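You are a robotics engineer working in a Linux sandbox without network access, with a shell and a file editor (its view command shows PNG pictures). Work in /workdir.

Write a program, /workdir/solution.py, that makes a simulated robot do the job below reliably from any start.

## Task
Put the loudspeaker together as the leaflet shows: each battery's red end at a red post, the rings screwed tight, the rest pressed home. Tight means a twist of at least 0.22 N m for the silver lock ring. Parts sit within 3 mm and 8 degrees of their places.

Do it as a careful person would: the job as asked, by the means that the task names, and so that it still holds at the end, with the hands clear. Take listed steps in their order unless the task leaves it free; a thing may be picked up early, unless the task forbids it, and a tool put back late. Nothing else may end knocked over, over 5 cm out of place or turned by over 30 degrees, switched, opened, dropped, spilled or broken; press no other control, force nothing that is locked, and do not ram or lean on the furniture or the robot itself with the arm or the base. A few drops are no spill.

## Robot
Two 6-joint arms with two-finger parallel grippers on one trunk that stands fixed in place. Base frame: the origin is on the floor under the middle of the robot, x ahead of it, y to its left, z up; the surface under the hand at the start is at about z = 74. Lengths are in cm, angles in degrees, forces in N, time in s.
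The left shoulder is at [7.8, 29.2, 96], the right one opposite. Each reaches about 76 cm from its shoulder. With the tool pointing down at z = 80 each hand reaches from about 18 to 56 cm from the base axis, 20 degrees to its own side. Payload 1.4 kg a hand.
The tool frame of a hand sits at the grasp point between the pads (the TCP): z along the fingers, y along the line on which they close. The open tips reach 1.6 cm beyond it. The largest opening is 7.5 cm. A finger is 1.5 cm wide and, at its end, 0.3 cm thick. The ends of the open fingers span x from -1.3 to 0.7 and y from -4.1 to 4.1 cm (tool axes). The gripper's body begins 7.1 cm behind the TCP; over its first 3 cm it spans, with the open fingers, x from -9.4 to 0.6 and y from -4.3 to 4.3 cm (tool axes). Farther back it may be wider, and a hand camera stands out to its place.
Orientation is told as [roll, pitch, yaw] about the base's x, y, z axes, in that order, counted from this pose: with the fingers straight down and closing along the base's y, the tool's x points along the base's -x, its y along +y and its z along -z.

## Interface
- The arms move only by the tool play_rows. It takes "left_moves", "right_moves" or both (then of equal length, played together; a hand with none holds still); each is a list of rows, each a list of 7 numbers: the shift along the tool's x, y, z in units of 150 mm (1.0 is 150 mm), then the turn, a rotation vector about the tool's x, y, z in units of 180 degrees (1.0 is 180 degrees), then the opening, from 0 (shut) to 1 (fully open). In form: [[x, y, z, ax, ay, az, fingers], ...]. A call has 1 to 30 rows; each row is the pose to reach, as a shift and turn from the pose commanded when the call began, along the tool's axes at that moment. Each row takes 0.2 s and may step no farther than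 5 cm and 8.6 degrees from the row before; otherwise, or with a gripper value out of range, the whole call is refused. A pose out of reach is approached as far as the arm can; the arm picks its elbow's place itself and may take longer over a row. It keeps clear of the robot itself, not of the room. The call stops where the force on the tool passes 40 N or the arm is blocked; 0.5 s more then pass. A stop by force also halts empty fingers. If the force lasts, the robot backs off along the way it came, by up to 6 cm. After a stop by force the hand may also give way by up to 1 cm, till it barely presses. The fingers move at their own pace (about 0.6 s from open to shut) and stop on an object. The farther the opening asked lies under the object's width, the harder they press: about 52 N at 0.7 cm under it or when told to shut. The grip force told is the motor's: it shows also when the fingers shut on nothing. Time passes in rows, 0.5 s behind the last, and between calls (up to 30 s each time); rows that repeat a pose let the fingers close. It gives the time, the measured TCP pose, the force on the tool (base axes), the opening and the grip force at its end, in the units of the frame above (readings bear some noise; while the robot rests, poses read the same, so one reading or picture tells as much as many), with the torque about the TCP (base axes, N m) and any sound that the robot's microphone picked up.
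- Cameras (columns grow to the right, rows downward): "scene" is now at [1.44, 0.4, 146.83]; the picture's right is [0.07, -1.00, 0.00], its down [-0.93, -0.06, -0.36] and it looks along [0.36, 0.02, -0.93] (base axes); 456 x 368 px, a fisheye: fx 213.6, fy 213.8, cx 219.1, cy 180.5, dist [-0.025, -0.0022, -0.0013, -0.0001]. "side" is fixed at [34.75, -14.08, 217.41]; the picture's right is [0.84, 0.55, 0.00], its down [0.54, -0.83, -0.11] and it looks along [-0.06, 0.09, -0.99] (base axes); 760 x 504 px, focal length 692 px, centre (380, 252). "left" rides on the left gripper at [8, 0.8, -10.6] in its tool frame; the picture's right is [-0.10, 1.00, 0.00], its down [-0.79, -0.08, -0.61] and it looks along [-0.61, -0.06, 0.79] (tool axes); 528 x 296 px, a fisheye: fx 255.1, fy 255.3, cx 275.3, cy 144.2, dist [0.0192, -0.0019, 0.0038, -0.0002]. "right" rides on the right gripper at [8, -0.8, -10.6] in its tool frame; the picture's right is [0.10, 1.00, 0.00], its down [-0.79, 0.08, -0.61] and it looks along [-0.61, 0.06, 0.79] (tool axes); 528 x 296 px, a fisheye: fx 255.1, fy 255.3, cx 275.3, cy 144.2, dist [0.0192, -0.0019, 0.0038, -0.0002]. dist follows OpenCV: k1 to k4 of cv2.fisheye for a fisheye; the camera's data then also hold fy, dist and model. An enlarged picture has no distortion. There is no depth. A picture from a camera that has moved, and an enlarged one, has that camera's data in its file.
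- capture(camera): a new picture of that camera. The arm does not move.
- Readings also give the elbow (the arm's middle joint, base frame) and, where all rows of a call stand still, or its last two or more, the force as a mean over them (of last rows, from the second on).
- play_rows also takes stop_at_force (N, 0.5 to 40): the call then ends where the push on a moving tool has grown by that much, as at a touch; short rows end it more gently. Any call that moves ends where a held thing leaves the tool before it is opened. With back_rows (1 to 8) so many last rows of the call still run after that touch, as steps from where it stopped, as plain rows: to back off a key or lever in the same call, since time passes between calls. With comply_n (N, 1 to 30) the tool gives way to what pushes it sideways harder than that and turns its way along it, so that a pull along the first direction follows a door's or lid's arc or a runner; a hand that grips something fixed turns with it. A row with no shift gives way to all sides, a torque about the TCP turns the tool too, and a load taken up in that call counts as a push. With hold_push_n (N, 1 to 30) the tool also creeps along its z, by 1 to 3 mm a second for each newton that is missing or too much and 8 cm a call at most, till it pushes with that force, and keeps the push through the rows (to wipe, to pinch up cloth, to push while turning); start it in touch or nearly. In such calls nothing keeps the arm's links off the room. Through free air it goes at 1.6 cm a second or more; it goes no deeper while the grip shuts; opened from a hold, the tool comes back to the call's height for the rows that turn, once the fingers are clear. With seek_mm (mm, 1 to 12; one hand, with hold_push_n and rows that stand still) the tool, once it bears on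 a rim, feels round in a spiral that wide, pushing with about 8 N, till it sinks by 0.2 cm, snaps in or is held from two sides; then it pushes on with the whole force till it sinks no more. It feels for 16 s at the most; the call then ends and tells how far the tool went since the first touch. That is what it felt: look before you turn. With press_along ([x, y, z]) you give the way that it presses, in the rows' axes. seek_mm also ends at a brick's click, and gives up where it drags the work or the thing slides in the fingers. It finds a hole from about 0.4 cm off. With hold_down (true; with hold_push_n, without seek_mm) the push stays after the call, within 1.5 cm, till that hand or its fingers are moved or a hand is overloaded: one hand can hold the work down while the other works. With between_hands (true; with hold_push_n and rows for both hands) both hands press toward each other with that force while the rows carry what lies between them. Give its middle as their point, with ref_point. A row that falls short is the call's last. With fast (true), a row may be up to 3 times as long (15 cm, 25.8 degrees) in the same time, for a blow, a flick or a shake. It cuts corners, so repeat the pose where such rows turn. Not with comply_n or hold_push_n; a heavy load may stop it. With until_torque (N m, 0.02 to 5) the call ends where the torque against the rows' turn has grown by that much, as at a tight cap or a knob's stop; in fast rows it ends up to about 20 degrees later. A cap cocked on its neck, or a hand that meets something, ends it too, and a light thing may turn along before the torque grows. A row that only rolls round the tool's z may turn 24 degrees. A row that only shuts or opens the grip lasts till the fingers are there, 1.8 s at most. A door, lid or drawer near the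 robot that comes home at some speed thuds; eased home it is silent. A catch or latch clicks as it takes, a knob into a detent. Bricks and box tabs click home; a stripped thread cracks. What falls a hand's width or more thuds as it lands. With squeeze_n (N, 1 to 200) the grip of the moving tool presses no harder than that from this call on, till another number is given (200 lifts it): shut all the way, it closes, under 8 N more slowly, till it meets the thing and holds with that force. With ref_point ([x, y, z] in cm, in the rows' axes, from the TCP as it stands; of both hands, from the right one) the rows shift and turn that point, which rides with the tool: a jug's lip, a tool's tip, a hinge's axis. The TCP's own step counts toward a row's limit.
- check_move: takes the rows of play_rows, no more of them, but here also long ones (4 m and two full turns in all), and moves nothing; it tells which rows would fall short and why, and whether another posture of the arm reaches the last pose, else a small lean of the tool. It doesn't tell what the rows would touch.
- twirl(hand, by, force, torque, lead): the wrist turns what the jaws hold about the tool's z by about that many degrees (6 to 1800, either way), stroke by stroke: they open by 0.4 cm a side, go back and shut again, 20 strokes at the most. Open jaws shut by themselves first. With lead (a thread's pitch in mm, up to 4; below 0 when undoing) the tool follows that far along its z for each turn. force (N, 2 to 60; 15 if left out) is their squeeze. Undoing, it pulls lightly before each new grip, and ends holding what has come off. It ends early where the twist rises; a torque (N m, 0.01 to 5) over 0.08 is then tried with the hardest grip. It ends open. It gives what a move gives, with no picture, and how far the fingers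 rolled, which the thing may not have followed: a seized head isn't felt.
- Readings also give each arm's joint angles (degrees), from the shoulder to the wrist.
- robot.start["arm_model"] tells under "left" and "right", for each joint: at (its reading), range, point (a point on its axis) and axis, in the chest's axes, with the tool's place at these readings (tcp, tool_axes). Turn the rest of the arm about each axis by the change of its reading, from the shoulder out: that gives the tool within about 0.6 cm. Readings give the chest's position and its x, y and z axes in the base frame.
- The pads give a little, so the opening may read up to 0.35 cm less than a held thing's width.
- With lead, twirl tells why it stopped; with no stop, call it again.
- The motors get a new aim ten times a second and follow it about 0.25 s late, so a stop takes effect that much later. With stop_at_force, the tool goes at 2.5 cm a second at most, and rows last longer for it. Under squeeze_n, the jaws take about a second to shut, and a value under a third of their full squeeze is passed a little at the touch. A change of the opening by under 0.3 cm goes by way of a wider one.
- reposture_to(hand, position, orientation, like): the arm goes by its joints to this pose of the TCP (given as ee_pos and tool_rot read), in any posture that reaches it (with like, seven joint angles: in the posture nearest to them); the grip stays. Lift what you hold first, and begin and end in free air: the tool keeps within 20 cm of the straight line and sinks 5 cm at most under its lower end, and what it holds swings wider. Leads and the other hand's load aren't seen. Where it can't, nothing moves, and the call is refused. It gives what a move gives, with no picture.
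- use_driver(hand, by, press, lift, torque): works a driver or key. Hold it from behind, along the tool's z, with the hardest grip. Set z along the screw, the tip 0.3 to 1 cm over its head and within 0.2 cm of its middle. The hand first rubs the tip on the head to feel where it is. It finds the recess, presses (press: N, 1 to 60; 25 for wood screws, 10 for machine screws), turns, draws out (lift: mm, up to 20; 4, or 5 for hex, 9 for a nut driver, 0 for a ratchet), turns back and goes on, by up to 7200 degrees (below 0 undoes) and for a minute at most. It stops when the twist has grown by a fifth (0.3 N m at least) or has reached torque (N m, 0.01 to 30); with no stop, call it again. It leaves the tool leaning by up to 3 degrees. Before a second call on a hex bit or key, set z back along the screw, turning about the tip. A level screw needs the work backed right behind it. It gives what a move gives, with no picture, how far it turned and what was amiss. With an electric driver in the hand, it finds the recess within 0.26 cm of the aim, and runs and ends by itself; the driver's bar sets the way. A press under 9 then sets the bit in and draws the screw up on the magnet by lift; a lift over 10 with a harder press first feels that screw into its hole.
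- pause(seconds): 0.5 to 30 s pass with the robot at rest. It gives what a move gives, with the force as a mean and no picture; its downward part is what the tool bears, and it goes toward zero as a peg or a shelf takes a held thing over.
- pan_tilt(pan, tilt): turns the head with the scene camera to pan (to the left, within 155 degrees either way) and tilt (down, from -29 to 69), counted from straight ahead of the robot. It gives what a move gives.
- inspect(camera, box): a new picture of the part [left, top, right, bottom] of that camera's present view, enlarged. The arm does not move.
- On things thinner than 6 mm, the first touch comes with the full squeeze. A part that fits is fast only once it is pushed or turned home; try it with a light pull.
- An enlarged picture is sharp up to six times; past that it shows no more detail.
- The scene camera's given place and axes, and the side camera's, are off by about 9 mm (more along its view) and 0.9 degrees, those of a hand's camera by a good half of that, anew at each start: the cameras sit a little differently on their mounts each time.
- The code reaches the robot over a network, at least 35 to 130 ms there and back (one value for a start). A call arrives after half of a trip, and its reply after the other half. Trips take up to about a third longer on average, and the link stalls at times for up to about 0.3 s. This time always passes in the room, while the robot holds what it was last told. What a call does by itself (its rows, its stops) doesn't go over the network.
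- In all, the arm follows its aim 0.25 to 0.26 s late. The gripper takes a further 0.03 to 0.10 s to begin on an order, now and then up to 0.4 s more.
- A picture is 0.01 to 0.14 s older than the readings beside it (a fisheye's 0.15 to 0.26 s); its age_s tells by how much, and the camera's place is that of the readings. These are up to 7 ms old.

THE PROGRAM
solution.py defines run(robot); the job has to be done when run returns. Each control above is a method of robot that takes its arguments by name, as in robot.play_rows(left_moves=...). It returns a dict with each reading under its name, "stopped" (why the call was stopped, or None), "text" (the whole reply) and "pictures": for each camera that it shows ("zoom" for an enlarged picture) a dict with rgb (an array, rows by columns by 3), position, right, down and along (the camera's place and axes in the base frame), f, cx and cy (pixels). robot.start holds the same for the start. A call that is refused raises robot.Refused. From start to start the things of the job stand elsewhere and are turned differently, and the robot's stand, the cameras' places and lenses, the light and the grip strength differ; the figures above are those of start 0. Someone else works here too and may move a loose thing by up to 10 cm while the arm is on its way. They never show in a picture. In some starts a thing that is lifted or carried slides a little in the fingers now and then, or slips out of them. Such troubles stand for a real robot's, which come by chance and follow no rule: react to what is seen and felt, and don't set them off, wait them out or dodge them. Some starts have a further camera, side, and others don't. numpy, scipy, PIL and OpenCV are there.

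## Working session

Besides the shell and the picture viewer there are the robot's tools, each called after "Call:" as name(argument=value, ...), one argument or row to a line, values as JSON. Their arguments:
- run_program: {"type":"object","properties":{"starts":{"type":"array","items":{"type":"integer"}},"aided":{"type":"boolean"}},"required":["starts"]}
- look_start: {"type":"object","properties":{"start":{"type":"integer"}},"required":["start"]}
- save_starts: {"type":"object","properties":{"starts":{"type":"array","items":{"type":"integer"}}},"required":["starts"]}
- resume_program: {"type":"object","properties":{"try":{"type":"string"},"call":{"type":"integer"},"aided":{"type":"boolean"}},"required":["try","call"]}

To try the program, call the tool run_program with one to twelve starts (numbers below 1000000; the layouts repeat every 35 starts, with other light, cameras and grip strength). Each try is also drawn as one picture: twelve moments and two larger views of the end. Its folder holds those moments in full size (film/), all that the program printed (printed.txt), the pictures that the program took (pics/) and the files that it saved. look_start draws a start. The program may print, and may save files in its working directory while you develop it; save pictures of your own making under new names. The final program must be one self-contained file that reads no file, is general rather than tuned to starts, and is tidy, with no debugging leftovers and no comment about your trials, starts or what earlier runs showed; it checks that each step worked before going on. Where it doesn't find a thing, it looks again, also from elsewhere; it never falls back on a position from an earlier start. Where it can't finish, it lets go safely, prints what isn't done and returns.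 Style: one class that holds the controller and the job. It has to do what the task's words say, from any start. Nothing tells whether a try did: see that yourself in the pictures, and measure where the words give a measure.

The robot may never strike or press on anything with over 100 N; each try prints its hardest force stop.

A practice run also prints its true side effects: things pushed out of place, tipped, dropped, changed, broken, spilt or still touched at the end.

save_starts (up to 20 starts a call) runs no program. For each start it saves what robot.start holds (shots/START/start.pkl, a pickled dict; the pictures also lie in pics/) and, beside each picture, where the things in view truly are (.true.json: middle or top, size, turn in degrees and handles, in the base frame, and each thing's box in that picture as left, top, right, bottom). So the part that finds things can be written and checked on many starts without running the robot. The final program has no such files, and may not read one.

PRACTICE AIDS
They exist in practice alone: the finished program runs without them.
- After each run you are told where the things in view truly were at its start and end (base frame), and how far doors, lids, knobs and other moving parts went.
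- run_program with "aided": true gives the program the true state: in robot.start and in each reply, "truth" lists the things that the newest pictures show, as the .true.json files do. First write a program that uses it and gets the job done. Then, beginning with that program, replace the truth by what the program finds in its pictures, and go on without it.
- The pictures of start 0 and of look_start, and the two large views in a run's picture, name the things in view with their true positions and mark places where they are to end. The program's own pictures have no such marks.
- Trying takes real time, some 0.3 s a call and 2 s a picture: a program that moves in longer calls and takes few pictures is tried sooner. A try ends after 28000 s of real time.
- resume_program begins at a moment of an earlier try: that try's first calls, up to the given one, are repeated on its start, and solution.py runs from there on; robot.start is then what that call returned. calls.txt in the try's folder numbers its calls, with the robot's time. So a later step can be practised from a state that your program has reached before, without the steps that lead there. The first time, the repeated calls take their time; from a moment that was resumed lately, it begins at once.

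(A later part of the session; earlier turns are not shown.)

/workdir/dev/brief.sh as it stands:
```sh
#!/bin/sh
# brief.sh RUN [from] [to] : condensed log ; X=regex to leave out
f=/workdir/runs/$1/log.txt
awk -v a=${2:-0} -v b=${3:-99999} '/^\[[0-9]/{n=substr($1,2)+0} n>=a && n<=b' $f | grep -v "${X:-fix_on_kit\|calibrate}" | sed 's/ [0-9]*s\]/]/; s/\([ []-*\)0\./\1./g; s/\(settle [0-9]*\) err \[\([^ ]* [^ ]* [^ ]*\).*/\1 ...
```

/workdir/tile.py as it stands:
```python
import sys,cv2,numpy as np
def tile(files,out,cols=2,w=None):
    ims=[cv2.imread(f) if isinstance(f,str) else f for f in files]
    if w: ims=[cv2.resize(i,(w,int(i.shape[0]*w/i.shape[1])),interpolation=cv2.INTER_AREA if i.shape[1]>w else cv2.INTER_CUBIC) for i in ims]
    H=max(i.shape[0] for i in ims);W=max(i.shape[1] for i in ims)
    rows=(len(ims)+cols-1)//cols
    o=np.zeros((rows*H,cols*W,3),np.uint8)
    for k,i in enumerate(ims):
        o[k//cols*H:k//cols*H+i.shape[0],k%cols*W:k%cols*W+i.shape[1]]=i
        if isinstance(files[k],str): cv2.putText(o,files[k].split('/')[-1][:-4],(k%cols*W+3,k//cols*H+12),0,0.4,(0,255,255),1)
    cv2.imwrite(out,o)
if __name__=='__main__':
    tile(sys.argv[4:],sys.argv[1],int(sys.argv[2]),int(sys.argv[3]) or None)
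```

```bash
cd /workdir/runs/024_start71; python3 ../../tile.py /workdir/v.png 3 500 f258.jpg f259.jpg f260.jpg; ls pics | head -30; ls pics | wc -l; cd /workdir; cat dev/debug.py | head -150
```

```text
000_left.json
000_left.png
000_right.json
000_right.png
000_scene.json
000_scene.png
000_side.json
000_side.png
008_scene.json
008_scene.png
009_zoom.json
009_zoom.png
010_zoom.json
010_zoom.png
011_zoom.json
011_zoom.png
012_zoom.json
012_zoom.png
013_zoom.json
013_zoom.png
014_zoom.json
014_zoom.png
017_zoom.json
017_zoom.png
019_zoom.json
019_zoom.png
022_zoom.json
022_zoom.png
024_zoom.json
024_zoom.png
582


# ======== development only
import time, pickle, os, traceback, zlib, base64
np.set_printoptions(precision=2, suppress=True, linewidth=250)
DBG = Record(n=0, truth=[], t=0, t0=time.time(), calls=0, cpu=time.process_time(), job=None, last={}, keep=False)
LOGF, JLOG = open('log.txt', 'w'), open('joints.txt', 'w')
_print = print
def say(*a):
    s = ' '.join(map(str, a))
    while '  ' in s: s = s.replace('  ', ' ')
    _print(f'[{DBG.calls} {DBG.t:.0f}s]', s.replace('[ ', '[').replace(' ]', ']'), file=LOGF, flush=True)
def print(*a): say('PRINT', *a)
def deg(six): return np.r_[six[:3], np.degrees(six[3:])]
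def attitude(T): return f'lean {np.degrees(np.arcsin(-T[2, 0])):.0f} roll {np.degrees(np.arcsin(T[2, 1])):.0f} yaw {wrap(heading(T[:3, 1]) - 90):.0f}'
class Spy:
    def __init__(s, robot):
        s.r = robot; s.Refused = robot.Refused; s.start = dict(robot.start)
        if 'left_ee_pos' not in s.start: s.start.update(s.pause(seconds=.5))
    def __getattr__(s, name):
        def call(**k):
            if time.time() - DBG.t0 > CFG.get('limit', 1e9): say('PRINT time limit'); raise SystemExit
            try: r = getattr(s.r, name)(**k)
            except s.Refused as e:
                DBG.calls += 1; say('  !! refused', name, str(e)[:200]); raise
            DBG.calls += 1; DBG.t = r.get('t', DBG.t)
            if 'left_ee_pos' in r: DBG.last = r
            if r.get('truth'): DBG.truth = r['truth']
            for line in r['text'].split('\n'):
                if any(w in line for w in ('heard', 'out of reach', 'stopped')): say('  !!', line[:160])
            return r
        return call
def overlay(view, edges_at, pose, tag):
    im = (255 * (view.image[..., ::-1].clip(0, 255) / 255) ** .7).astype(np.uint8).copy()
    im[view.usable < .5] //= 2
    e = moved_edges(edges_at, pose, view.pose[:3, 3]); keep, px, n, w = project_edges(view, e)
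    for u in px[::2]: cv2.circle(im, (int(u[0] * 16), int(u[1] * 16)), 8, (0, 0, 255), -1, cv2.LINE_AA, 4)
    cv2.putText(im, tag, (3, 14), 0, .5, (0, 255, 255)); return im
_fit = fit_pose; FITS = [[]]
def fit_pose(view, edges_at, *a, **k):
    r = _fit(view, edges_at, *a, **k)
    if len(FITS) > 1: FITS[-1].append((r, view, edges_at))
    return r
def watch(name, text, before=lambda *a, **k: None, picture=False):
    old = getattr(Assembler, name)
    def new(self, *a, **k):
        FITS.append([]); b = before(self, *a, **k); line = ''; out = None
        try:
            out = old(self, *a, **k)
            try: line = text(self, b, out, *a, **k)
            except Exception: line = 'LOGERR ' + traceback.format_exc()[-300:]
            return out
        except Setback as e: line = 'X'; raise
        finally:
            fits = FITS.pop()
            if picture and fits:
                r, view, edges_at = max(fits, key=lambda f: f[0].merit); DBG.n += 1
                line = f'#{DBG.n} sup {r.support:.2f} m {r.merit:.2f}/{len(fits)} ' + line
                cv2.imwrite(f'f{DBG.n:03d}.jpg', overlay(view, edges_at, r.pose, f'{DBG.n} c{DBG.calls} {name} {r.support:.2f}'))
            if line: say(name, line)
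    setattr(Assembler, name, new)
def world():
    c = DBG.job.case.pose
    return shift(round((c[0, 3] - 2.2) / 5) * 5 + 2.2, round((c[1, 3] - .2) / 5) * 5 + .2, MAT) @ inverse(c)
def truth_of(kind, near):
    c = [t for t in DBG.truth if kind in t['name']]; near = apply(world(), near)
    return min(c, key=lambda t: length(np.array(t['centre']) - near)) if c else None
def true_off(kind, near, point=None):
    t = truth_of(kind, near)
    return f"T {np.array(t['centre']) - apply(world(), near if point is None else point)} tilt {t['tilt']} yaw {t['yaw']}" if t else 'T-'
def rel(p): return apply(inverse(DBG.job.case.pose), p).round(1)
def fread(arm): return np.array(DBG.last.get(arm.name + '_ft_force')).round(0)
watch('calibrate_mount', lambda s, b, o, arm, op: f'{arm.name} {arm.mount[:3, 3]}', picture=True)
watch('calibrate', lambda s, b, o, arm: f'{arm.name} {arm.errors[:15]} gains {arm.gains}')
watch('fix_on_kit', lambda s, b, o, arm, *a: f'{arm.name} {"" if o else "FAILED"} jump {deg(motion_between((0, 0, 1.5), b, true_tool(arm)))}', lambda s, arm, *a: true_tool(arm), True)
watch('fix_in_hand', lambda s, b, o, arm: f'{arm.held.kind} w {arm.width} change {deg(motion_between(shape_of(arm.held.kind).middle, b, arm.held.grip))}', lambda s, arm: arm.held.grip, True)
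watch('fix_on_thing', lambda s, b, o, arm, t, **k: f'{t.kind} change {deg(motion_between(shape_of(t.kind).middle, b, inverse(true_tool(arm)) @ t.pose))} tilt {angle(t.pose[:3, 2], Z):.0f} {true_off(t.kind, middle_of(t))}',
      lambda s, arm, t, **k: inverse(true_tool(arm)) @ t.pose, True)
def _obs(s, b, o, arm, seat):
    t = arm.held; m = shape_of(t.kind).middle; pose = true_tool(arm) @ t.grip
    return f'OFF {deg(motion_between(m, seat, pose))} ' + true_off(t.kind, apply(pose, m), apply(seat, m))
watch('observe', _obs, picture=True)
watch('settle', lambda s, b, o, arm, goal, *a, **k: f'{o} err {deg(motion_between(a[3] if len(a) > 3 else (0, 0, 1.5), goal, true_tool(arm)))}')
watch('bear', lambda s, b, o, arm, goal, point, force, *a: f'{force:.0f}N {"SWAY" * (len(a) > 1)} h {o:.2f} off {motion_between(point, goal, true_tool(arm))[:2]} F {fread(arm)}')
def _plan(p): return f'{p.arm.name} cost {p.cost:.1f} w {p.width} {"final" if p.final else "STOPOVER"}{" ROUGH" * p.way.grasps.rough} from {rel(middle_of(p.thing))} tilt {angle(p.thing.pose[:3, 2], Z):.0f} pick {attitude(p.thing.pose @ p.spin @ p.grasp)} place {p.place is not None and attitude(p.place @ p.grasp)}'
watch('choose', lambda s, b, o, *a: _plan(o) + f' cpu {time.process_time() - b:.0f}', lambda *a: time.process_time())
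watch('pick', lambda s, b, o, plan: 'None' if o is None else _plan(o))
watch('measure_seated', lambda s, b, o, arm, t, seat: f'{t.kind} {np.array(o)} snapped {s.fastened} {true_off(t.kind, apply(seat, shape_of(t.kind).middle))}', picture=True)
watch('put_down', lambda s, b, o, arm, pose: f'done at {rel(pose[:3, 3])} tilt {angle(pose[:3, 2], Z):.0f} {attitude(true_tool(arm))}')
watch('renew_command', lambda s, b, o, arm: f'{arm.name} after {b[1]} moved {arm.joints - b[0]}' * bool(np.abs(arm.joints - b[0]).max() > .3), lambda s, arm: (arm.joints.copy(), arm.unchecked))
watch('survey', lambda s, b, o, k: f'{k} {[rel(middle_of(t)) for t in s.loose(k)]} cpu {time.process_time() - b:.0f}', lambda *a: time.process_time())
watch('press_plan', lambda s, b, o, *a: f'{o.arm.name} {o.cost:.1f} {attitude(o.tool)}')
watch('screw_plan', lambda s, b, o, *a: f'{o.arm.name} {o.cost:.1f} n {len(o.tools)} {attitude(o.tools[0])} .. {attitude(o.tools[-1])}' if np.isfinite(o.cost) else 'inf')
def _ringT(s, arm): return true_off('ring', apply(true_tool(arm), FINGERTIP), s.case.pose[:3, 3] + [0, 0, 4.75])
watch('turn_ring', lambda s, b, o, arm, tools: f'{len(tools)} twist {o:.2f} F {fread(arm)} M {DBG.last.get(arm.name + "_moment")} ' + _ringT(s, arm))
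watch('tighten', lambda s, b, o, arm, tool, c, w: f'{o} wanted {w:.2f}')
def _found(s, b, o, *a, **k):
    out = []
    for t in s.things:
        if not t.seated:
            u = truth_of(t.kind, middle_of(t)); d = length(np.array(u['centre']) - apply(world(), middle_of(t))) if u else 99
            if d > .5 or (t.kind != 'battery' and abs(u['tilt'] - angle(t.pose[:3, 2], Z)) > 8): out.append(f'WRONG {t.kind} {rel(middle_of(t))} d {d:.1f} tilt {angle(t.pose[:3, 2], Z):.0f}/{u and u["tilt"]}')
    return f'missing {[k for k in PARTS if s.missing(k)]} ' + ' | '.join(out) * bool(DBG.truth)
watch('search_bench', _found)
watch('find_case', lambda s, b, o: f'{s.case.pose[:3, 3]} yaw {heading(s.case.pose[:3, 0]):.1f} gains {s.head.gains}', picture=True)
watch('inspect_speaker', lambda s, b, o: f'{o}')
_aim = Assembler.aim
def aim(self, arm, aims, *a, **k):
    b = arm.joints.copy()
    try: return _aim(self, arm, aims, *a, **k)
    finally: _print(DBG.calls, arm.name[0], traceback.extract_stack(limit=2)[0].name, len(aims), 'from', b, 'first', np.array(aims[0]) - b, 'aim', np.array(aims[-1]) - b, 'got', arm.joints - b, 'F', fread(arm), file=JLOG, flush=True)
Assembler.aim = aim
def dump(job, name):
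    state = {k: v for k, v in vars(job).items() if k not in ('robot', 'maps')}
    open(name, 'wb').write(zlib.compress(pickle.dumps((DBG.calls, DBG.n, state))))
_fit_part = Assembler.fit_part
def fit_part(self, kind, seat):
    i = [k for k, (_, s) in enumerate(self.steps) if s is seat][0]
    dump(self, f'state{i}.pkl'); say(f'===== STEP {i} {kind} real {time.time() - DBG.t0:.0f} cpu {time.process_time() - DBG.cpu:.0f}')
    if i >= CFG.get('stop', 99): raise SystemExit
    return _fit_part(self, kind, seat)
Assembler.fit_part = fit_part
CFG = {}
def run(robot):
    spy = Spy(robot)
    try:
        if 'state' in CFG:
            job = Assembler.__new__(Assembler); DBG.calls, DBG.n, state = pickle.loads(zlib.decompress(base64.b64decode(CFG['state'])))
            vars(job).update(state); job.robot = spy; job.remap(); job.prepare = lambda: None; job.note(spy.start)
        else: job = Assembler(spy)
        DBG.job = job
        CFG.get('main', Assembler.assemble)(job)
    except SystemExit: pass
    except Exception: say('CRASH', traceback.format_exc()); _print('CRASH')
    say(f'END real {time.time() - DBG.t0:.0f} cpu {time.process_time() - DBG.cpu:.0f}')
```

View /workdir/v.png

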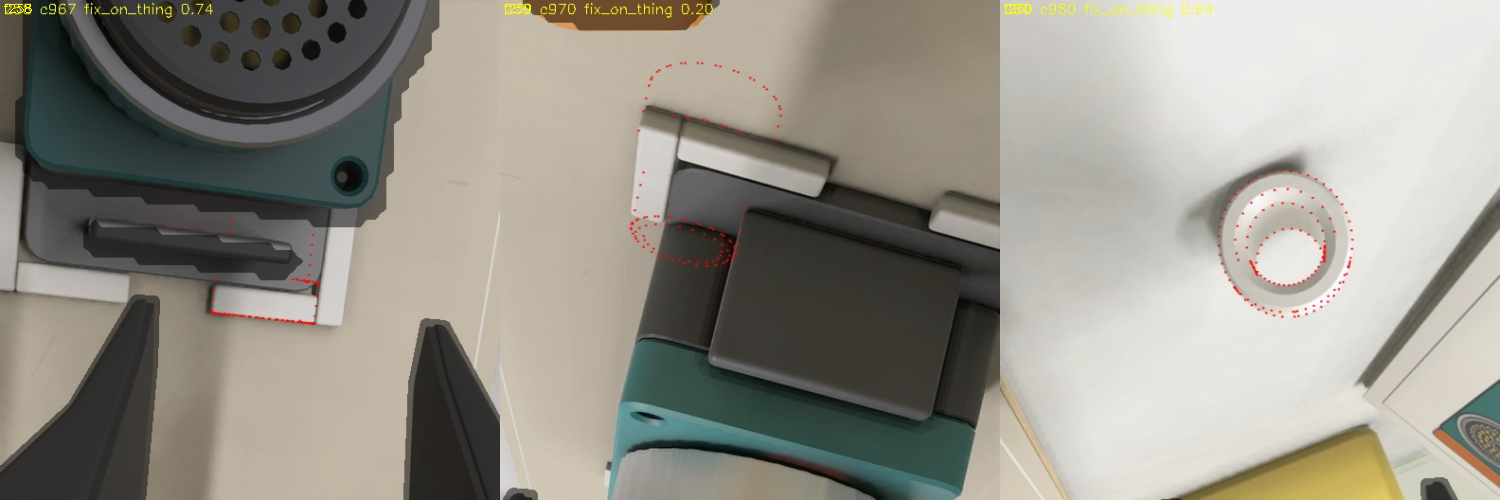

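```bash
cd /workdir; cat dev/t8.py; ls dev; grep -l "fix_on_thing" dev/t*.py; grep -n "^8[01] \|^979 \|^980 \|^9[3-6] " runs/024_start71/calls.txt | cut -c1-200; ls runs/024_start71/pics | grep -E "^(08[0-3]|9[78][0-9]|09[3-7])"
```

```text
exec(open('dev/inhand.py').read())
def job_at(run,i):
    job=Assembler.__new__(Assembler); vars(job).update(state(run,i)); [setattr(a,'mishaps',[]) for a in job.arms]; job.twists=[]; job.touched=False; job.remap(); return job
def show(job,th):
    job.remap(without=th)
    for arm in job.arms:
        g=grasps_of(th.kind); c,p=job.stances(arm,th.kind,th.pose,g,1.2); k=(c+g.costs).argmin()
        r=rough_grasps(arm,th); rc=job.stances(arm,th.kind,th.pose,r,1.2)[0] if len(r.tools) else np.array([np.inf])
        print(' ',arm.name,f'{c[k]:.1f}',attitude(p[k]@g.tools[k]),'rough',len(r.tools),f'{rc.min():.1f}','base',arm.errors[BASE],'e3',arm.errors[2].round(1))
if __name__=='__main__' and len(sys.argv)>3:
    job=job_at(sys.argv[1],int(sys.argv[2]))
    for th in job.loose(sys.argv[3]): print(middle_of(th),job.case.pose[:3,3],job.ground[cells_of(middle_of(th))]); show(job,th)
after.py
armfit.py
ba2.py
ba3.py
base.py
bias.py
bias2.py
body.py
bodyD.pkl
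brief.sh
cfg.py
cfg_body.py
cfg_g.py
crops.py
debug.py
desc.py
e1.py
e10.py
e11.py
e12.py
e13.py
e14.py
e15.py
e2.py
e3.py
e4.py
e5.py
e6.py
e7.py
e8.py
e9.py
elbow.py
endon.py
fingerba.py
flip.py
flip2.py
flip3.py
flipset.py
inhand.py
jl.py
kitba.py
kitset.py
lagfit.py
lagfit2.py
lowers.py
mock.py
models.py
names.py
off.py
old
partba.py
phase.py
plot.py
ringw.py
s1.py
s1.sh
showlog.py
snaps.py
sub.py
sum.sh
t.py
t2.py
t20.py
t21.py
t22.py
t23.py
t24.py
t25.py
t26.py
t3.py
t30.py
t31.py
t32.py
t33.py
t34.py
t35.py
t36.py
t4.py
t5.py
t6.py
t7.py
t8.py
tol.py
vis.py
dev/t35.py
80:80 176.9 s play_rows
81:81 177.0 s inspect
93:93 236.2 s play_rows
94:94 236.2 s inspect
95:95 241.5 s play_rows
96:96 241.6 s inspect
979:979 1776.8 s play_rows
980:980 1776.9 s inspect
094_zoom.json
094_zoom.png
970_zoom.json
970_zoom.png
973_zoom.json
973_zoom.png
982_zoom.json
982_zoom.png
985_zoom.json
985_zoom.png
```

```bash
cd /workdir; cat src/20_vision.py; sed -n 1,137p src/30_parts.py | grep -n -A6 "'tube'\|'tweeter'"
```

```text
# ---------------------------------------------------------------- fitting models to pictures

JOG = np.array([0.25, 0.25, 0.25, 0.03, 0.03, 0.03])


def edge_source(bodies, screens=(), backdrop=GROUND):
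    """A function that gives the visible edges for an eye, worked out anew only when the eye has moved."""
    known = []

    def edges_at(eye):
        if not known or length(eye - known[0]) > 0.02 * length(eye - apply(bodies[0][1], bodies[0][0].middle)):
            known[:] = eye, visible_edges(bodies, eye, screens, backdrop)
        return known[1]
    return edges_at


def make_view(rgb, f, centre, pose):
    """A pinhole picture; `pose` has the picture's right, down and along as its axes."""
    return Record(image=rgb.astype(np.float32), f=f, centre=np.array(centre, float), pose=pose,
                  usable=np.ones(rgb.shape[:2], np.float32), blurred={})


def view_of(picture):
    pose = shift(picture['position'])
    pose[:3, :3] = Rotation.from_matrix(np.c_[picture['right'], picture['down'], picture['along']]).as_matrix()
    return make_view(picture['rgb'], picture['f'], (picture['cx'] - 0.5, picture['cy'] - 0.5), pose)


def seen_from(view, pose):
    """The same picture with another camera pose and a mask of its own."""
    return Record(**{**vars(view), 'pose': pose, 'usable': view.usable.copy()})


def zoom_box(lens, direction, half_angle, least):
    """The part of a fisheye's picture that lies round a direction given in the camera's axes."""
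    size = np.array(lens['rgb'].shape[1::-1])
    middle = [lens['cx'], lens['cy']] + lens['f'] * np.radians(angle(direction, Z)) * unit(direction[:2])
    half = np.minimum(max(lens['f'] * half_angle, least / 2), size / 2)
    middle = middle.clip(half, size - half)
    return [int(edge) for edge in (*(middle - half), *(middle + half))]


def project(view, points):
    local = apply(inverse(view.pose), points)
    return view.f * local[..., :2] / local[..., 2:].clip(0.5) + view.centre


def sight_lines(view, pixels):
    flat = (np.asarray(pixels, float) - view.centre) / view.f
    return unit(np.concatenate([flat, np.ones_like(flat[..., :1])], -1) @ view.pose[:3, :3].T)


def sample(image, pixels, outside=None):
    """Bilinear samples at a 2-d array of pixels."""
    border = cv2.BORDER_REPLICATE if outside is None else cv2.BORDER_CONSTANT
    return cv2.remap(image, pixels.astype(np.float32), None, cv2.INTER_LINEAR, borderMode=border,
                     borderValue=outside or 0)


def contrast_image(view, blur):
    """The picture blurred and on the contrast scale, worked out once for each blur."""
    blur = round(blur * 4) / 4
    if blur not in view.blurred:
        view.blurred[blur] = contrast_scale(cv2.GaussianBlur(view.image, (0, 0), blur))
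    return view.blurred[blur]


def project_edges(view, edges):
    """The usable edge samples with their pixels and normals in the picture."""
    points, tangents, weights, _ = edges
    pixels = project(view, points)
    along = project(view, points + 0.01 * tangents) - pixels
    keep = sample(view.usable, pixels[None], 0)[0] > 0.99 if len(points) else np.zeros(0, bool)
    return keep, pixels[keep], unit(along[keep])[:, ::-1] * [1, -1], weights[keep]


def nearest_edges(image, pixels, normals, changes, reach):
    """Offset (px) and contrast of the likeliest picture edge along each normal."""
    steps = np.arange(-np.ceil(2 * reach) - 2, np.ceil(2 * reach) + 2.1, 0.5)
    lines = pixels[:, None] + steps[:, None] * normals[:, None]
    aside = normals[:, None, ::-1] * [1.5, -1.5]
    colours = sum(sample(image, lines + k * aside) for k in (-1, 0, 1)) / 3
    change = colours[:, 2:] - colours[:, :-2]
    slope = np.sqrt(np.einsum('nkc,nkc->nk', change, change)) + 1e-6
    likeness = np.einsum('nkc,nc->nk', change, changes) / slope + ~changes.any(1, keepdims=True)
    slope *= (0.5 + 2.5 * likeness).clip(0.01, 1)
    before, here, after, steps = slope[:, :-2], slope[:, 1:-1], slope[:, 2:], steps[2:-2]
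    merit = ((here >= before) & (here > after)) * here / (here + 0.08) * np.exp(-0.5 * (steps / reach) ** 2)
    best = np.arange(len(pixels)), merit.argmax(1)
    before, here, after = before[best], here[best], after[best]
    offset = steps[best[1]] + 0.25 * ((after - before) / (2 * here - before - after + 1e-6)).clip(-1, 1)
    return offset, here * (merit[best] > 0)


def fit_pose(view, edges_at, pose, spread, reach=0.15, pivot=(0, 0, 0), prior=None):
    """Moves a model till its edges lie on the picture's.

    `edges_at(eye)` gives the edge samples in the model's frame, `spread` the covariance of `prior`
    (shifts and turns about `pivot`, in the view's outer axes) and `reach` how far `pose` may be off.
    The result tells the pose, the share of the edges that were found and the information matrix.
    """
    prior = pose if prior is None else prior
    stiffness = np.linalg.inv(spread)
    scale = view.f / length(apply(pose, pivot) - view.pose[:3, 3])
    result = Record(pose=pose, support=0.0, merit=0.0, share=0.0, length=0.0, information=0 * stiffness)
    reaches = np.geomspace(max(reach * scale, 2.0), 1.0, 4)
    for reach in np.r_[reaches, 1.0]:
        image = contrast_image(view, max(0.7, reach / 4))
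        points, tangents, weights, changes = edges_at(apply(inverse(pose), view.pose[:3, 3]))
        for _ in range(3):
            edges = apply(pose, points), tangents @ pose[:3, :3].T, weights, changes
            keep, pixels, normals, lengths = project_edges(view, edges)
            if keep.sum() < 12:
                return result
            offset, contrast = nearest_edges(image, pixels, normals, changes[keep], reach)
            spots, centre = edges[0][keep], apply(pose, pivot)
            local = apply(inverse(view.pose), spots)
            pull = np.c_[normals, -np.sum(normals * local[:, :2], 1) / local[:, 2]] * view.f / local[:, 2:]
            pull = pull @ view.pose[:3, :3].T
            jacobian = np.c_[pull, np.cross(spots - centre, pull)]
            strength = contrast ** 2 / (contrast ** 2 + 0.04 ** 2)
            drift = motion_between(pivot, prior, pose)
            step = np.zeros(6)
            for _ in range(4):
                agree = 1 / (1 + ((offset - jacobian @ step) / (0.7 * reach)) ** 2)
                weighted = jacobian.T * (lengths * strength * agree ** 2 * 3 / reach ** 2)
                step = np.linalg.solve(weighted @ jacobian + stiffness, weighted @ offset - stiffness @ drift)
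            pose = motion_about(centre, step) @ pose
    support = float(strength / (1 + (offset / 1.5) ** 4) @ lengths / lengths.sum())
    return Record(pose=pose, support=support, merit=support - 0.05 * np.log(1 + drift @ stiffness @ drift / 6),
                  share=float(lengths.sum() / weights.sum()), length=float(lengths.sum()), information=weighted @ jacobian)


def best_fit(view, edges_at, starts, spread, reach, pivot, prior, enough=0.8):
    """The best fit from several starts; while it is not good enough, it is jogged and tried again."""
    fit = max((fit_pose(view, edges_at, start, spread, reach, pivot, prior) for start in starts), key=lambda fit: fit.merit)
    for jog in np.random.default_rng(0).normal(size=(6, 6)):
        if 0.35 < fit.support < enough:
            start = motion_about(apply(fit.pose, pivot), jog * np.minimum(np.sqrt(np.diag(spread)), JOG)) @ fit.pose
            fit = max(fit, fit_pose(view, edges_at, start, spread, reach, pivot, prior), key=lambda fit: fit.merit)
    return fit


def look_at(view, point, radius, step):
    """The view turned to face `point` and resampled to `step` cm a pixel there."""
    line = point - view.pose[:3, 3]
    pose = placed(swing(view.pose[:3, 2], line) @ view.pose, view.pose[:3, 3])
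    half = int(radius / step)
    patch = make_view(np.zeros((2 * half + 1,) * 2 + (3,)), length(line) / step, (half, half), pose)
    grid = np.stack(np.meshgrid(*[np.arange(2 * half + 1)] * 2), -1)
    pixels = project(view, pose[:3, 3] + 10 * sight_lines(patch, grid))
    patch.image = sample(cv2.GaussianBlur(view.image, (0, 0), max(0.3, 0.4 * view.f / patch.f)), pixels)
    patch.usable = sample(view.usable, pixels, 0)
    return patch


def edge_maps(patch):
    """How strongly each pixel looks like an edge: for eight lines of the normal, then for 16 ways to the light."""
    image = contrast_image(patch, 0.7)
    dx, dy = (cv2.Sobel(image, cv2.CV_32F, k, 1 - k) / 8 for k in (1, 0))
    maps = np.empty((3, 8) + image.shape[:2], np.float32)
    for k, bearing in enumerate(np.arange(8, dtype=np.float32) * np.pi / 8):
        across = dx * np.cos(bearing) + dy * np.sin(bearing)
        along = np.linalg.norm(dy * np.cos(bearing) - dx * np.sin(bearing), axis=2)
        rise = across.sum(2) / np.sqrt(np.float32(3))
        for kind, (slope, half) in enumerate([(np.linalg.norm(across, axis=2), 0.05), (rise, 0.12), (-rise, 0.12)]):
            slope = (slope - 0.7 * along).clip(0)
            slope = cv2.GaussianBlur(slope / (slope + half), (0, 0), 0.6)
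            maps[kind, k] = np.where(patch.usable > 0.99, slope - 0.6 * cv2.blur(slope, (9, 9)), 0.05) * (1 + (kind > 0))
    return maps.reshape(24, *image.shape[:2])


def slide(maps, layers, pixels, weights, margin):
    """The weighted sum of maps[layer] under a set of pixels, for every shift up to `margin`."""
    size = 2 * margin + 1
    x, y = (np.rint(pixels).astype(int) - margin).clip(0, maps.shape[1] - size).T
    windows = np.lib.stride_tricks.sliding_window_view(maps, (size, size), (1, 2))
    return np.tensordot(weights.astype(np.float32), windows[layers, y, x], 1)


def slide_edges(patch, maps, edges, margin):
    """Mean edge response of a model for every shift of its picture."""
    points, tangents, weights, changes = edges
    skip = len(points) // 500 + 1
    pixels = project(patch, points[::skip])
    along = project(patch, points[::skip] + 0.01 * tangents[::skip]) - pixels
    bearing, rise = np.rint(np.arctan2(-along[:, 0], along[:, 1]) * 8 / np.pi).astype(int), changes[::skip].sum(1)
    layers = np.where(np.abs(rise) > 1.2, 8 + (bearing + 8 * (rise < 0)) % 16, bearing % 8)
    return slide(maps, layers, pixels, weights[::skip] / weights[::skip].sum(), margin)


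def moved_edges(edges_at, pose, eye):
    points, tangents, weights, changes = edges_at(apply(inverse(pose), eye))
    return apply(pose, points), tangents @ pose[:3, :3].T, weights, changes


def search_pose(view, edges_at, poses, pivot, radius, doubt, step):
    """The best of some poses, each also swung about the camera by up to `doubt` cm at the pivot."""
    eye = view.pose[:3, 3]
    patch = look_at(view, apply(poses[0], pivot), radius + doubt, step)
    maps, margin = edge_maps(patch), int(doubt / step)
    found = []
    for pose in poses:
        scores = slide_edges(patch, maps, moved_edges(edges_at, pose, eye), margin)
        row, column = np.unravel_index(scores.argmax(), scores.shape)
        line = sight_lines(patch, patch.centre + [column - margin, row - margin])
        found.append((scores.max(), shift(eye) @ swing(patch.pose[:3, 2], line) @ shift(-eye) @ pose))
    return [pose for _, pose in sorted(found, key=lambda item: -item[0])]
60:    'tweeter': [lathe(DARK, [(0.695, 0), (0.795, 0.1), (0.795, 1.0)]), rod(ORANGE, 1.143, 1.0, 1.9, bevel=0.08),
61-                paint(rod(METAL, 1.2, 1.8, 1.9)), rod(DARK, 0.739, 1.8, 1.9)],
62:    'tube': [lathe(LIGHT, [(0.72, 0), (0.8, 0.08), (0.8, 1.42), (1.0, 1.421), (1.0, 2.2)]),
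63-             lathe(AIR, [(0.59, 0), (0.59, 2.04), (0.75, 2.201)]), paint(rod(DARK, 0.68, 0.1, 2.0))],
64-    'knob': [rod(YELLOW, 0.88, 0, 1.5, bevel=0.1), rod(AIR, 0.32, 0, 1.1)],
65-    'bumper': [block(ORANGE, (5.8, 1.6), 0, 3.2, corner=0.42), block(AIR, (3.8, 0.54), 0, 2.6)],
66-}
67-
68-
--
123:    'tweeter': part([ORANGE, DARK], [shift(*at, DECK - 1.0) for at in TWEETER_HOLES], 1.0, 0.55,
124-                    [hold(2.3, (0, 0, 1.42), (0, 0.4)), hold(1.6, (0, 0, 0.52), (0, 0.42), cost=2),
125-                     hold(1.9, (0, 0, 0.95), (0.5, 0.5), Z, BOTH_WAYS, 2)],
126-                    rests=(0, 70, 180), let_go=0.5, presses=[press((0, 0, 1.9), 1.5)]),
127:    'tube': part([], [shift(*PORT, DECK - 1.42)], 1.42, 0.85,
128-                 [hold(2.0, (0, 0, 1.8), (0, 0.38)), hold(2.2, (0, 0, 1.1), (0.55, 0.55), Z, BOTH_WAYS, 2)],
129-                 rests=(0, 81, 180), let_go=0.8, presses=[press((0, 0, 2.2), 1.45)]),
130-    'knob': part([YELLOW], [shift(*SHAFT, 3.72)], 1.05, 0.55,
131-                 [hold(1.76, (0, 0, 0.72), (0, 0.65)), hold(1.5, (0, 0, 0.75), (0.5, 0.5), Z, BOTH_WAYS, 2)],
132-                 rests=(0, 90, 180), let_go=0.5, presses=[press((0, 0, 1.5), 0.3)]),
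133-    'bumper': part([ORANGE], [shift(0, y, 0.4) for y in (11.42, -11.42)], 3.2, 1.55,
```

```bash
cd /workdir; grep -E "^(9[3-9]|10[0-9]) " runs/024_start71/joints.txt | sed 's/  */ /g' | cut -c1-260; sed -n 25,60p src/30_parts.py; sed -n 1,89p src/25_gripper.py | tail -50
```

```text
93 r drive 23 from [-33.24 -5.03 21.37 -14.48 -0.23 3.11] first [ 3.21 4.88 -4.9 -3.22 1.29 1.85] aim [ 55.94 82.74 -79.79 -51.46 15.59 26.11] got [ 56.16 81.42 -78.86 -51.29 14.94 25.29] F [-5. -2. 1.]
95 r drive 19 from [ 22.92 76.39 -57.48 -65.77 14.71 28.4 ] first [-0.38 1.93 -0.01 -1.17 -2.11 -4.58] aim [ 0.07 0.83 10.74 -14.05 -23.99 -59.46] got [ 0.21 -0.62 10.2 -13.1 -23.7 -59.09] F [-2. -1. 4.]
97 r drive 6 from [ 23.14 75.77 -47.28 -78.87 -8.99 -30.7 ] first [ 0.27 2.47 -1.48 -1.18 0.58 -0.62] aim [ 0.55 5.57 -4.14 -2.09 0.64 -1.26] got [ 0.07 2.49 -3.61 -0.4 0.79 -0.5 ] F [-13. -7. 7.]
98 r stroke 3 from [ 23.21 78.26 -50.89 -79.28 -8.2 -31.2 ] first [ 0.01 -2.73 -0.01 -2.28 -1.35 -0.02] aim [ 0.01 3.28 -0.01 -0.01 1.05 -0.02] got [-0.15 -0.29 0.59 -0.42 0.69 0. ] F [2. 0. 6.]
99 r stroke 3 from [ 23.06 77.98 -50.3 -79.69 -7.51 -31.2 ] first [-0.68 -2.52 -0.01 -2.52 -2.37 -0.02] aim [ 0.58 3.52 -0.01 -0.24 -0.22 -0.02] got [ 0.13 -0.34 0.79 -1.13 -0.79 -0.11] F [-12. -7. 7.]
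100 r stroke 3 from [ 23.19 77.64 -49.51 -80.82 -8.3 -31.3 ] first [ 0.04 -2.32 -0.01 -1.79 -1.3 -0.02] aim [ 0.04 3.74 -0.01 0.48 1.17 -0.02] got [-0.09 0.03 0.04 -0.13 0.6 0.01] F [-12. -7. 8.]
101 r stroke 3 from [ 23.1 77.68 -49.47 -80.96 -7.7 -31.3 ] first [-0.63 -2.16 -0.01 -1.82 -2.15 -0.02] aim [ 0.61 3.87 -0.01 0.45 -0. -0.02] got [ 0.02 -0.48 1.11 -1. -0.09 -0.01] F [ 2. -1. 7.]
102 r stroke 3 from [ 23.12 77.19 -48.36 -81.95 -7.79 -31.31] first [ 0.09 -1.95 -0.01 -1.45 -1.73 -0.02] aim [ 0.09 4.12 -0.01 0.83 0.61 -0.02] got [-0.02 -0.81 1.7 -1.4 -0. -0.09] F [-4. -3. 9.]
103 r stroke 3 from [ 23.11 76.38 -46.65 -83.35 -7.8 -31.39] first [-0.54 -1.68 -0.01 -1.29 -2.16 -0.02] aim [ 0.7 4.48 -0.01 0.98 -0.01 -0.02] got [-0.01 -0. 0.09 -0.11 -0. -0. ] F [-4. -3. 11.]
108 r drive 5 from [ 22.96 76.79 -47.79 -82.78 -7.41 -31.4 ] first [-0.52 -2.88 1.71 1.46 0.34 0.75] aim [-1.26 -6.46 4.13 2.59 0.95 1.18] got [-0.96 -5.14 4.59 0.8 0.51 0.9 ] F [12. 5. -3.]
            solids += [block(METAL, (1.2, 0.22), 1.02, 1.89, (0, side * BAY + end * 3.4)),
                       block(LIGHT, (0.586, 2.775), 0, 0.325, (end * 3.353, side * 11.458)),
                       block(LIGHT, (2.2, 0.586), 0, 0.325, (end * 1.96, side * 12.553))]
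    return solids


def baffle_solids():
    solids = [lathe(TEAL, [(0.48, 0), (0.55, 0.07), (0.55, 1.13), (0.48, 1.2)], core=(2.45, 9.95))]
    for at in (0, COLLAR), (0, -COLLAR):
        solids += [rod(TEAL, 2.366, 1.2, 2.0, at, 0.07), lathe(AIR, [(2.12, 0), (2.12, 1.93), (2.19, 2.001)], at)]
    for radius, places in (0.8, TWEETER_HOLES + [PORT]), (0.324, [SHAFT]), (0.23, PINS):
        solids += [lathe(AIR, [(radius, 0), (radius, 1.13), (radius + 0.07, 1.201)], at) for at in places]
    return solids


def board_solids():
    return [block(BLUE, (4.4, 5.0), 0, 0.16, corner=0.285), *(rod(AIR, 0.25, 0, 0.16, at) for at in PEGS),
            block(METAL, (1.38, 1.38), 0.16, 1.39, SHAFT), rod(METAL, 0.293, 1.39, 4.0, SHAFT, 0.08),
            rod(METAL, 0.32, 0.16, 0.91, (-0.5, 1.8)), rod(METAL, 0.32, 0.16, 0.91, (-1.4, 1.8)),
            block(DARK, (0.98, 0.98), 0.16, 0.23, (0.5, 0))]


SOLIDS = {
    'case': case_solids(),
    'battery': [lathe(PURPLE, [(0.815, 0.02), (0.905, 0.11), (0.905, 4.85)]), rod(RED, 0.905, 4.85, 6.38, bevel=0.09),
                paint(rod(METAL, 0.8, 0, 0.1)), paint(rod(METAL, 0.8, 6.3, 6.4)), rod(METAL, 0.353, 6.3, 6.49)],
    'board': board_solids(),
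    'baffle': baffle_solids(),
    'woofer': [lathe(METAL, [(1.19, 0), (1.27, 0.08), (1.27, 0.8)]),
               lathe(DARK, [(1.34, 0.8), (2.22, 1.7), (2.22, 1.92), (2.37, 1.921), (2.37, 2.53), (2.3, 2.6)]),
               rod(AIR, 1.99, 2.41, 2.6), lathe(AIR, [(0.555, 2.1), (1.605, 2.41)]), paint(rod(YELLOW, 1.605, 2.0, 2.42)),
               paint(rod(DARK, 0.555, 2.0, 2.42))],
    'ring': [rod(METAL, 2.8, 0, 1.9, bevel=0.07),
             lathe(AIR, [(2.53, 0), (2.53, 1.3), (2.14, 1.301), (2.14, 1.54), (2.41, 1.541), (2.41, 1.9)])],
    'grille': [lathe(DARK, [(2.285, 0), (2.365, 0.08), (2.365, 0.9), (2.265, 1.0)])],
    'tweeter': [lathe(DARK, [(0.695, 0), (0.795, 0.1), (0.795, 1.0)]), rod(ORANGE, 1.143, 1.0, 1.9, bevel=0.08),
    for corners in pieces:
        hull = cv2.convexHull(project(view, corners).clip(-9000, 9000).astype(np.int32))
        cv2.fillConvexPoly(view.usable, hull, 0)
        cv2.polylines(view.usable, [hull], True, 0, 2 * margin + 1)


HAND_CORNERS = np.vstack([box_corners((6.6, 9.4), (-2.1, 2.1), (-9.2, -12.2)), gripper_pieces(6.0)[-1],
                          box_corners((-8, -0.5), (-3.5, 3.5), [-21]), box_corners([-7], (-2.5, 2.5), (-14, -17)),
                          box_corners([0], (-4, 4), (1.6, 0, -1.6, -3.5))])
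CAMERA_BODY = box_corners((-0.85, 0, 0.85), (-0.85, 0.85), (-1.8, -0.85, 0.1))


def filled(corners, gap):
    """Points on the sides of a box with eight corners, about `gap` apart."""
    grid = corners.reshape(2, 2, 2, 3)
    counts = [int(np.linalg.norm(np.diff(grid, axis=k), axis=-1).max() / gap) + 2 for k in range(3)]
    blends = [np.c_[np.linspace(1, 0, n), np.linspace(0, 1, n)] for n in counts]
    points = np.einsum('ai,bj,ck,ijkd->abcd', *blends, grid)
    side = np.ones(counts, bool)
    side[1:-1, 1:-1, 1:-1] = False
    return points[side]


@lru_cache(None)
def gripper_points(narrow, wide):
    """Points on the fingertips and on the rest of the hand while the jaws move between two openings."""
    tips, rest = [], [filled(gripper_pieces(wide)[-1], 2.0), filled(box_corners((-8, -0.5), (-3.5, 3.5), (-10, -21)), 3.6),
                      np.linspace((1, 0, -11.2), (6.5, 0, -11.2), 6)]
    for side in (1, -1):
        for z in np.arange(1.62, -5.6, -0.3):
            back, front, thick = (np.interp(-z, *np.array(FINGER_SECTIONS).T[[0, k]] * [[-1], [1]]) for k in (1, 2, 3))
            xs = np.linspace(back, front, 4 if z > 1.5 else 3)
            if z > -1.2:
                tips += [(x, side * (wide / 2 + thick), z) for x in xs]
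                tips += [(x, side * narrow / 2, z) for x in (xs if z > 1.5 else (back, front))]
            elif round(z / 0.3) % 2:
                rest.append([(x, side * y, z) for x in xs for y in (narrow / 2, wide / 2 + thick)])
    return np.array(tips), np.vstack(rest)


def hand_points(arm, narrow, wide):
    """The gripper's points, with those of this arm's camera added to the rest."""
    tips, rest = gripper_points(round(narrow, 1), round(wide, 1))
    return tips, np.vstack([rest, apply(arm.mount, CAMERA_BODY)])


def depth_in_finger(points):
    """How far points lie inside the outline of a finger's face."""
    x, z = points[..., 0], points[..., 2]
    return np.minimum(np.minimum(0.63 - x, 1.6 - z), 0.744 * (x + 0.47) + 0.668 * (1.6 - z))
```

```bash
cd /workdir; W=190 sh dev/brief.sh 024_start73 705 760 | head -60; head -12 runs/024_start73/log.txt | cut -c1-200; sed -n 13,30p runs/024_start73/log.txt | cut -c1-160
```

```text
[707] measure_seated #192 sup .75 m .74/4 tweeter [.08 .13 4.07] snapped True T-
[707] ===== STEP 11 tweeter real 3672 cpu 174
[707] choose left cost 23.6 w 2.3 final from [10.6 28. -.1] tilt 0 pick lean 54 roll -0 yaw 20 place lean 54 roll 0 yaw -50 cpu 0
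[710] fix_on_thing #193 sup .82 m .82/8 tweeter change [-.03 .42 .27 -1.53 -.05 -.49] tilt 0 T-
[712] fix_on_thing #194 sup .83 m .72/8 tweeter change [.28 -.35 .33 .42 .46 .49] tilt 1 T-
[715] settle 2 -.57 .01 -.59
[719] settle 3 .09 .06 .04
[721] pick X
[721] PRINT Setback: the grip on the tweeter missed.
[725] renew_command left after 15 moved [-.04 -2.2 1.55 .86 .03 -.01]
[730] search_bench missing [] 
[730] survey tweeter [array([11.4, 29.3, -.2])] cpu 5
[730] choose X
[730] PRINT Setback: the tweeter cannot be gripped as it lies.
[734] search_bench missing [] 
[734] survey tweeter [array([11.4, 29.3, -.2])] cpu 5
[734] choose X
[734] PRINT Setback: the tweeter cannot be gripped as it lies.
[738] search_bench missing ['tweeter'] 
[738] search_bench missing ['tweeter'] 
[740] survey tweeter [array([28.4, -26.9, -.1])] cpu 23
[740] choose X
[740] PRINT Setback: the tweeter cannot be gripped as it lies.
[748] search_bench missing ['tweeter'] 
[748] search_bench missing ['tweeter'] 
[756] survey tweeter [array([29.5, -30.7, -.1])] cpu 31
[756] choose X
[756] PRINT Setback: the tweeter cannot be gripped as it lies.
[760] renew_command left after 13 moved [-. .04 -.24 .34 -. .]
[9 9s] find_case #1 sup 0.82 m 0.82/4 [62.73 -0.43 75.1] yaw 0.1 gains [1.14 1.19 1.34]
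[12 9s] search_bench missing [] 
[14 42s] calibrate_mount #2 sup 0.97 m 0.96/3 left [7.78 1.04 -10.21]
[16 47s] fix_on_kit #3 sup 0.83 m 0.80/5 left jump [-0.3 -1.48 1.04 -3.12 -4.45 1.82]
[18 52s] fix_on_kit #4 sup 0.47 m 0.34/11 left FAILED jump [0. 0. 0. 0. 0. 0.]
[20 57s] fix_on_kit #5 sup 0.80 m 0.76/5 left jump [-0.51 0.06 -0.22 0.92 -0.3 0.]
[21 63s] calibrate left [-0.39 -0.15 -0.27 -3.55 1.16 2.16 0. -0.04 -0.08 -0.81 0.18 -0.07 -2.01 -0.38 -0.13] gains [1.36 1.26 1.28]
[23 64s] calibrate_mount #6 sup 0.94 m 0.92/3 right [7.9 -0.29 -10.23]
[25 69s] fix_on_kit #7 sup 0.69 m 0.68/11 right jump [0.24 -0.26 0.47 3.05 -2.21 -2.07]
[27 74s] fix_on_kit #8 sup 0.76 m 0.75/11 right jump [0.12 -0.09 -0.07 0.3 -0.21 -0.21]
[29 78s] fix_on_kit #9 sup 0.72 m 0.71/11 right jump [-0.07 -0.1 0.03 0.07 0.73 -0.08]
[30 84s] calibrate right [0.04 -0.05 -0.1 -2.24 0.41 -2.91 0. -0.02 -0.04 0.1 0.05 0.08 -0.49 -1.18 -0.01] gains [1.51 1.42 1.48]
[32 91s] fix_on_thing #10 sup 0.72 m 0.72/26 tube change [-0.1 0.24 0.17 -0.24 0.36 0.24] tilt 1 T-
[34 94s] fix_on_thing #11 sup 0.53 m 0.53/7 tube change [0. 0. 0. 0. 0. 0.] tilt 1 T-
[35 95s] settle 0 err [-0.01 -0.13 -0.24 -0.16 -0.01 -0.09]
[39 101s] settle 3 err [0.06 -0.02 -0.1 0.1 -0.45 0.22]
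[43 107s] fix_in_hand #12 sup 0.70 m 0.69/11 tube w 1.86 change [-0.08 -0.02 0.08 -0.17 -3.15 0.58]
[43 107s] pick left cost 8.9 w 2.0 STOPOVER from [7.1 7.9 1.1] tilt 1 pick lean 54 roll -0 yaw -20 place False
[46 114s] settle 1 err [0.01 -0.02 0.02 -0.17 -0.05 -0.46]
[47 115s] bear 0N h 1.22 off [0.06 0.02] F [-6. 8. 2.]
[48 116s] bear 2N h -0.06 off [-0.19 0.66] F [-2. 3. 4.]
[49 117s] bear 2N h -0.14 off [-0.28 0.52] F [-5. 7. 9.]
[54 123s] fix_on_thing #13 sup 0.67 m 0.67/20 tube change [0.13 0.11 -0.09 0.67 -1.69 0.27] tilt 2 T-
[54 123s] put_down done at [-18.8 -22.6 -0.] tilt 0 lean 51 roll -0 yaw -39
[54 123s] ===== STEP 0 battery real 332 cpu 51
[54 123s] choose left cost 20.7 w 1.8 final from [-18.1 12.1 0.9] tilt 89 pick lean 31 roll -5 yaw -13 place lean 28 roll 20 yaw -90 cpu 1
[56 130s] fix_on_thing #14 sup 0.91 m 0.86/24 battery change [0.61 0.17 0.15 1.07 -0.39 -1.29] tilt 89 T-
[58 135s] fix_on_thing #15 sup 0.83 m 0.81/2 battery change [0.34 -0.09 -0.14 2.36 0.19 -0.] tilt 89 T-
[59 136s] settle 1 err [0.05 0.15 -0.06 2.09 0.29 0.38]
[63 142s] settle 3 err [-0.06 -0.04 0.1 0.22 0.35 -0.06]
```

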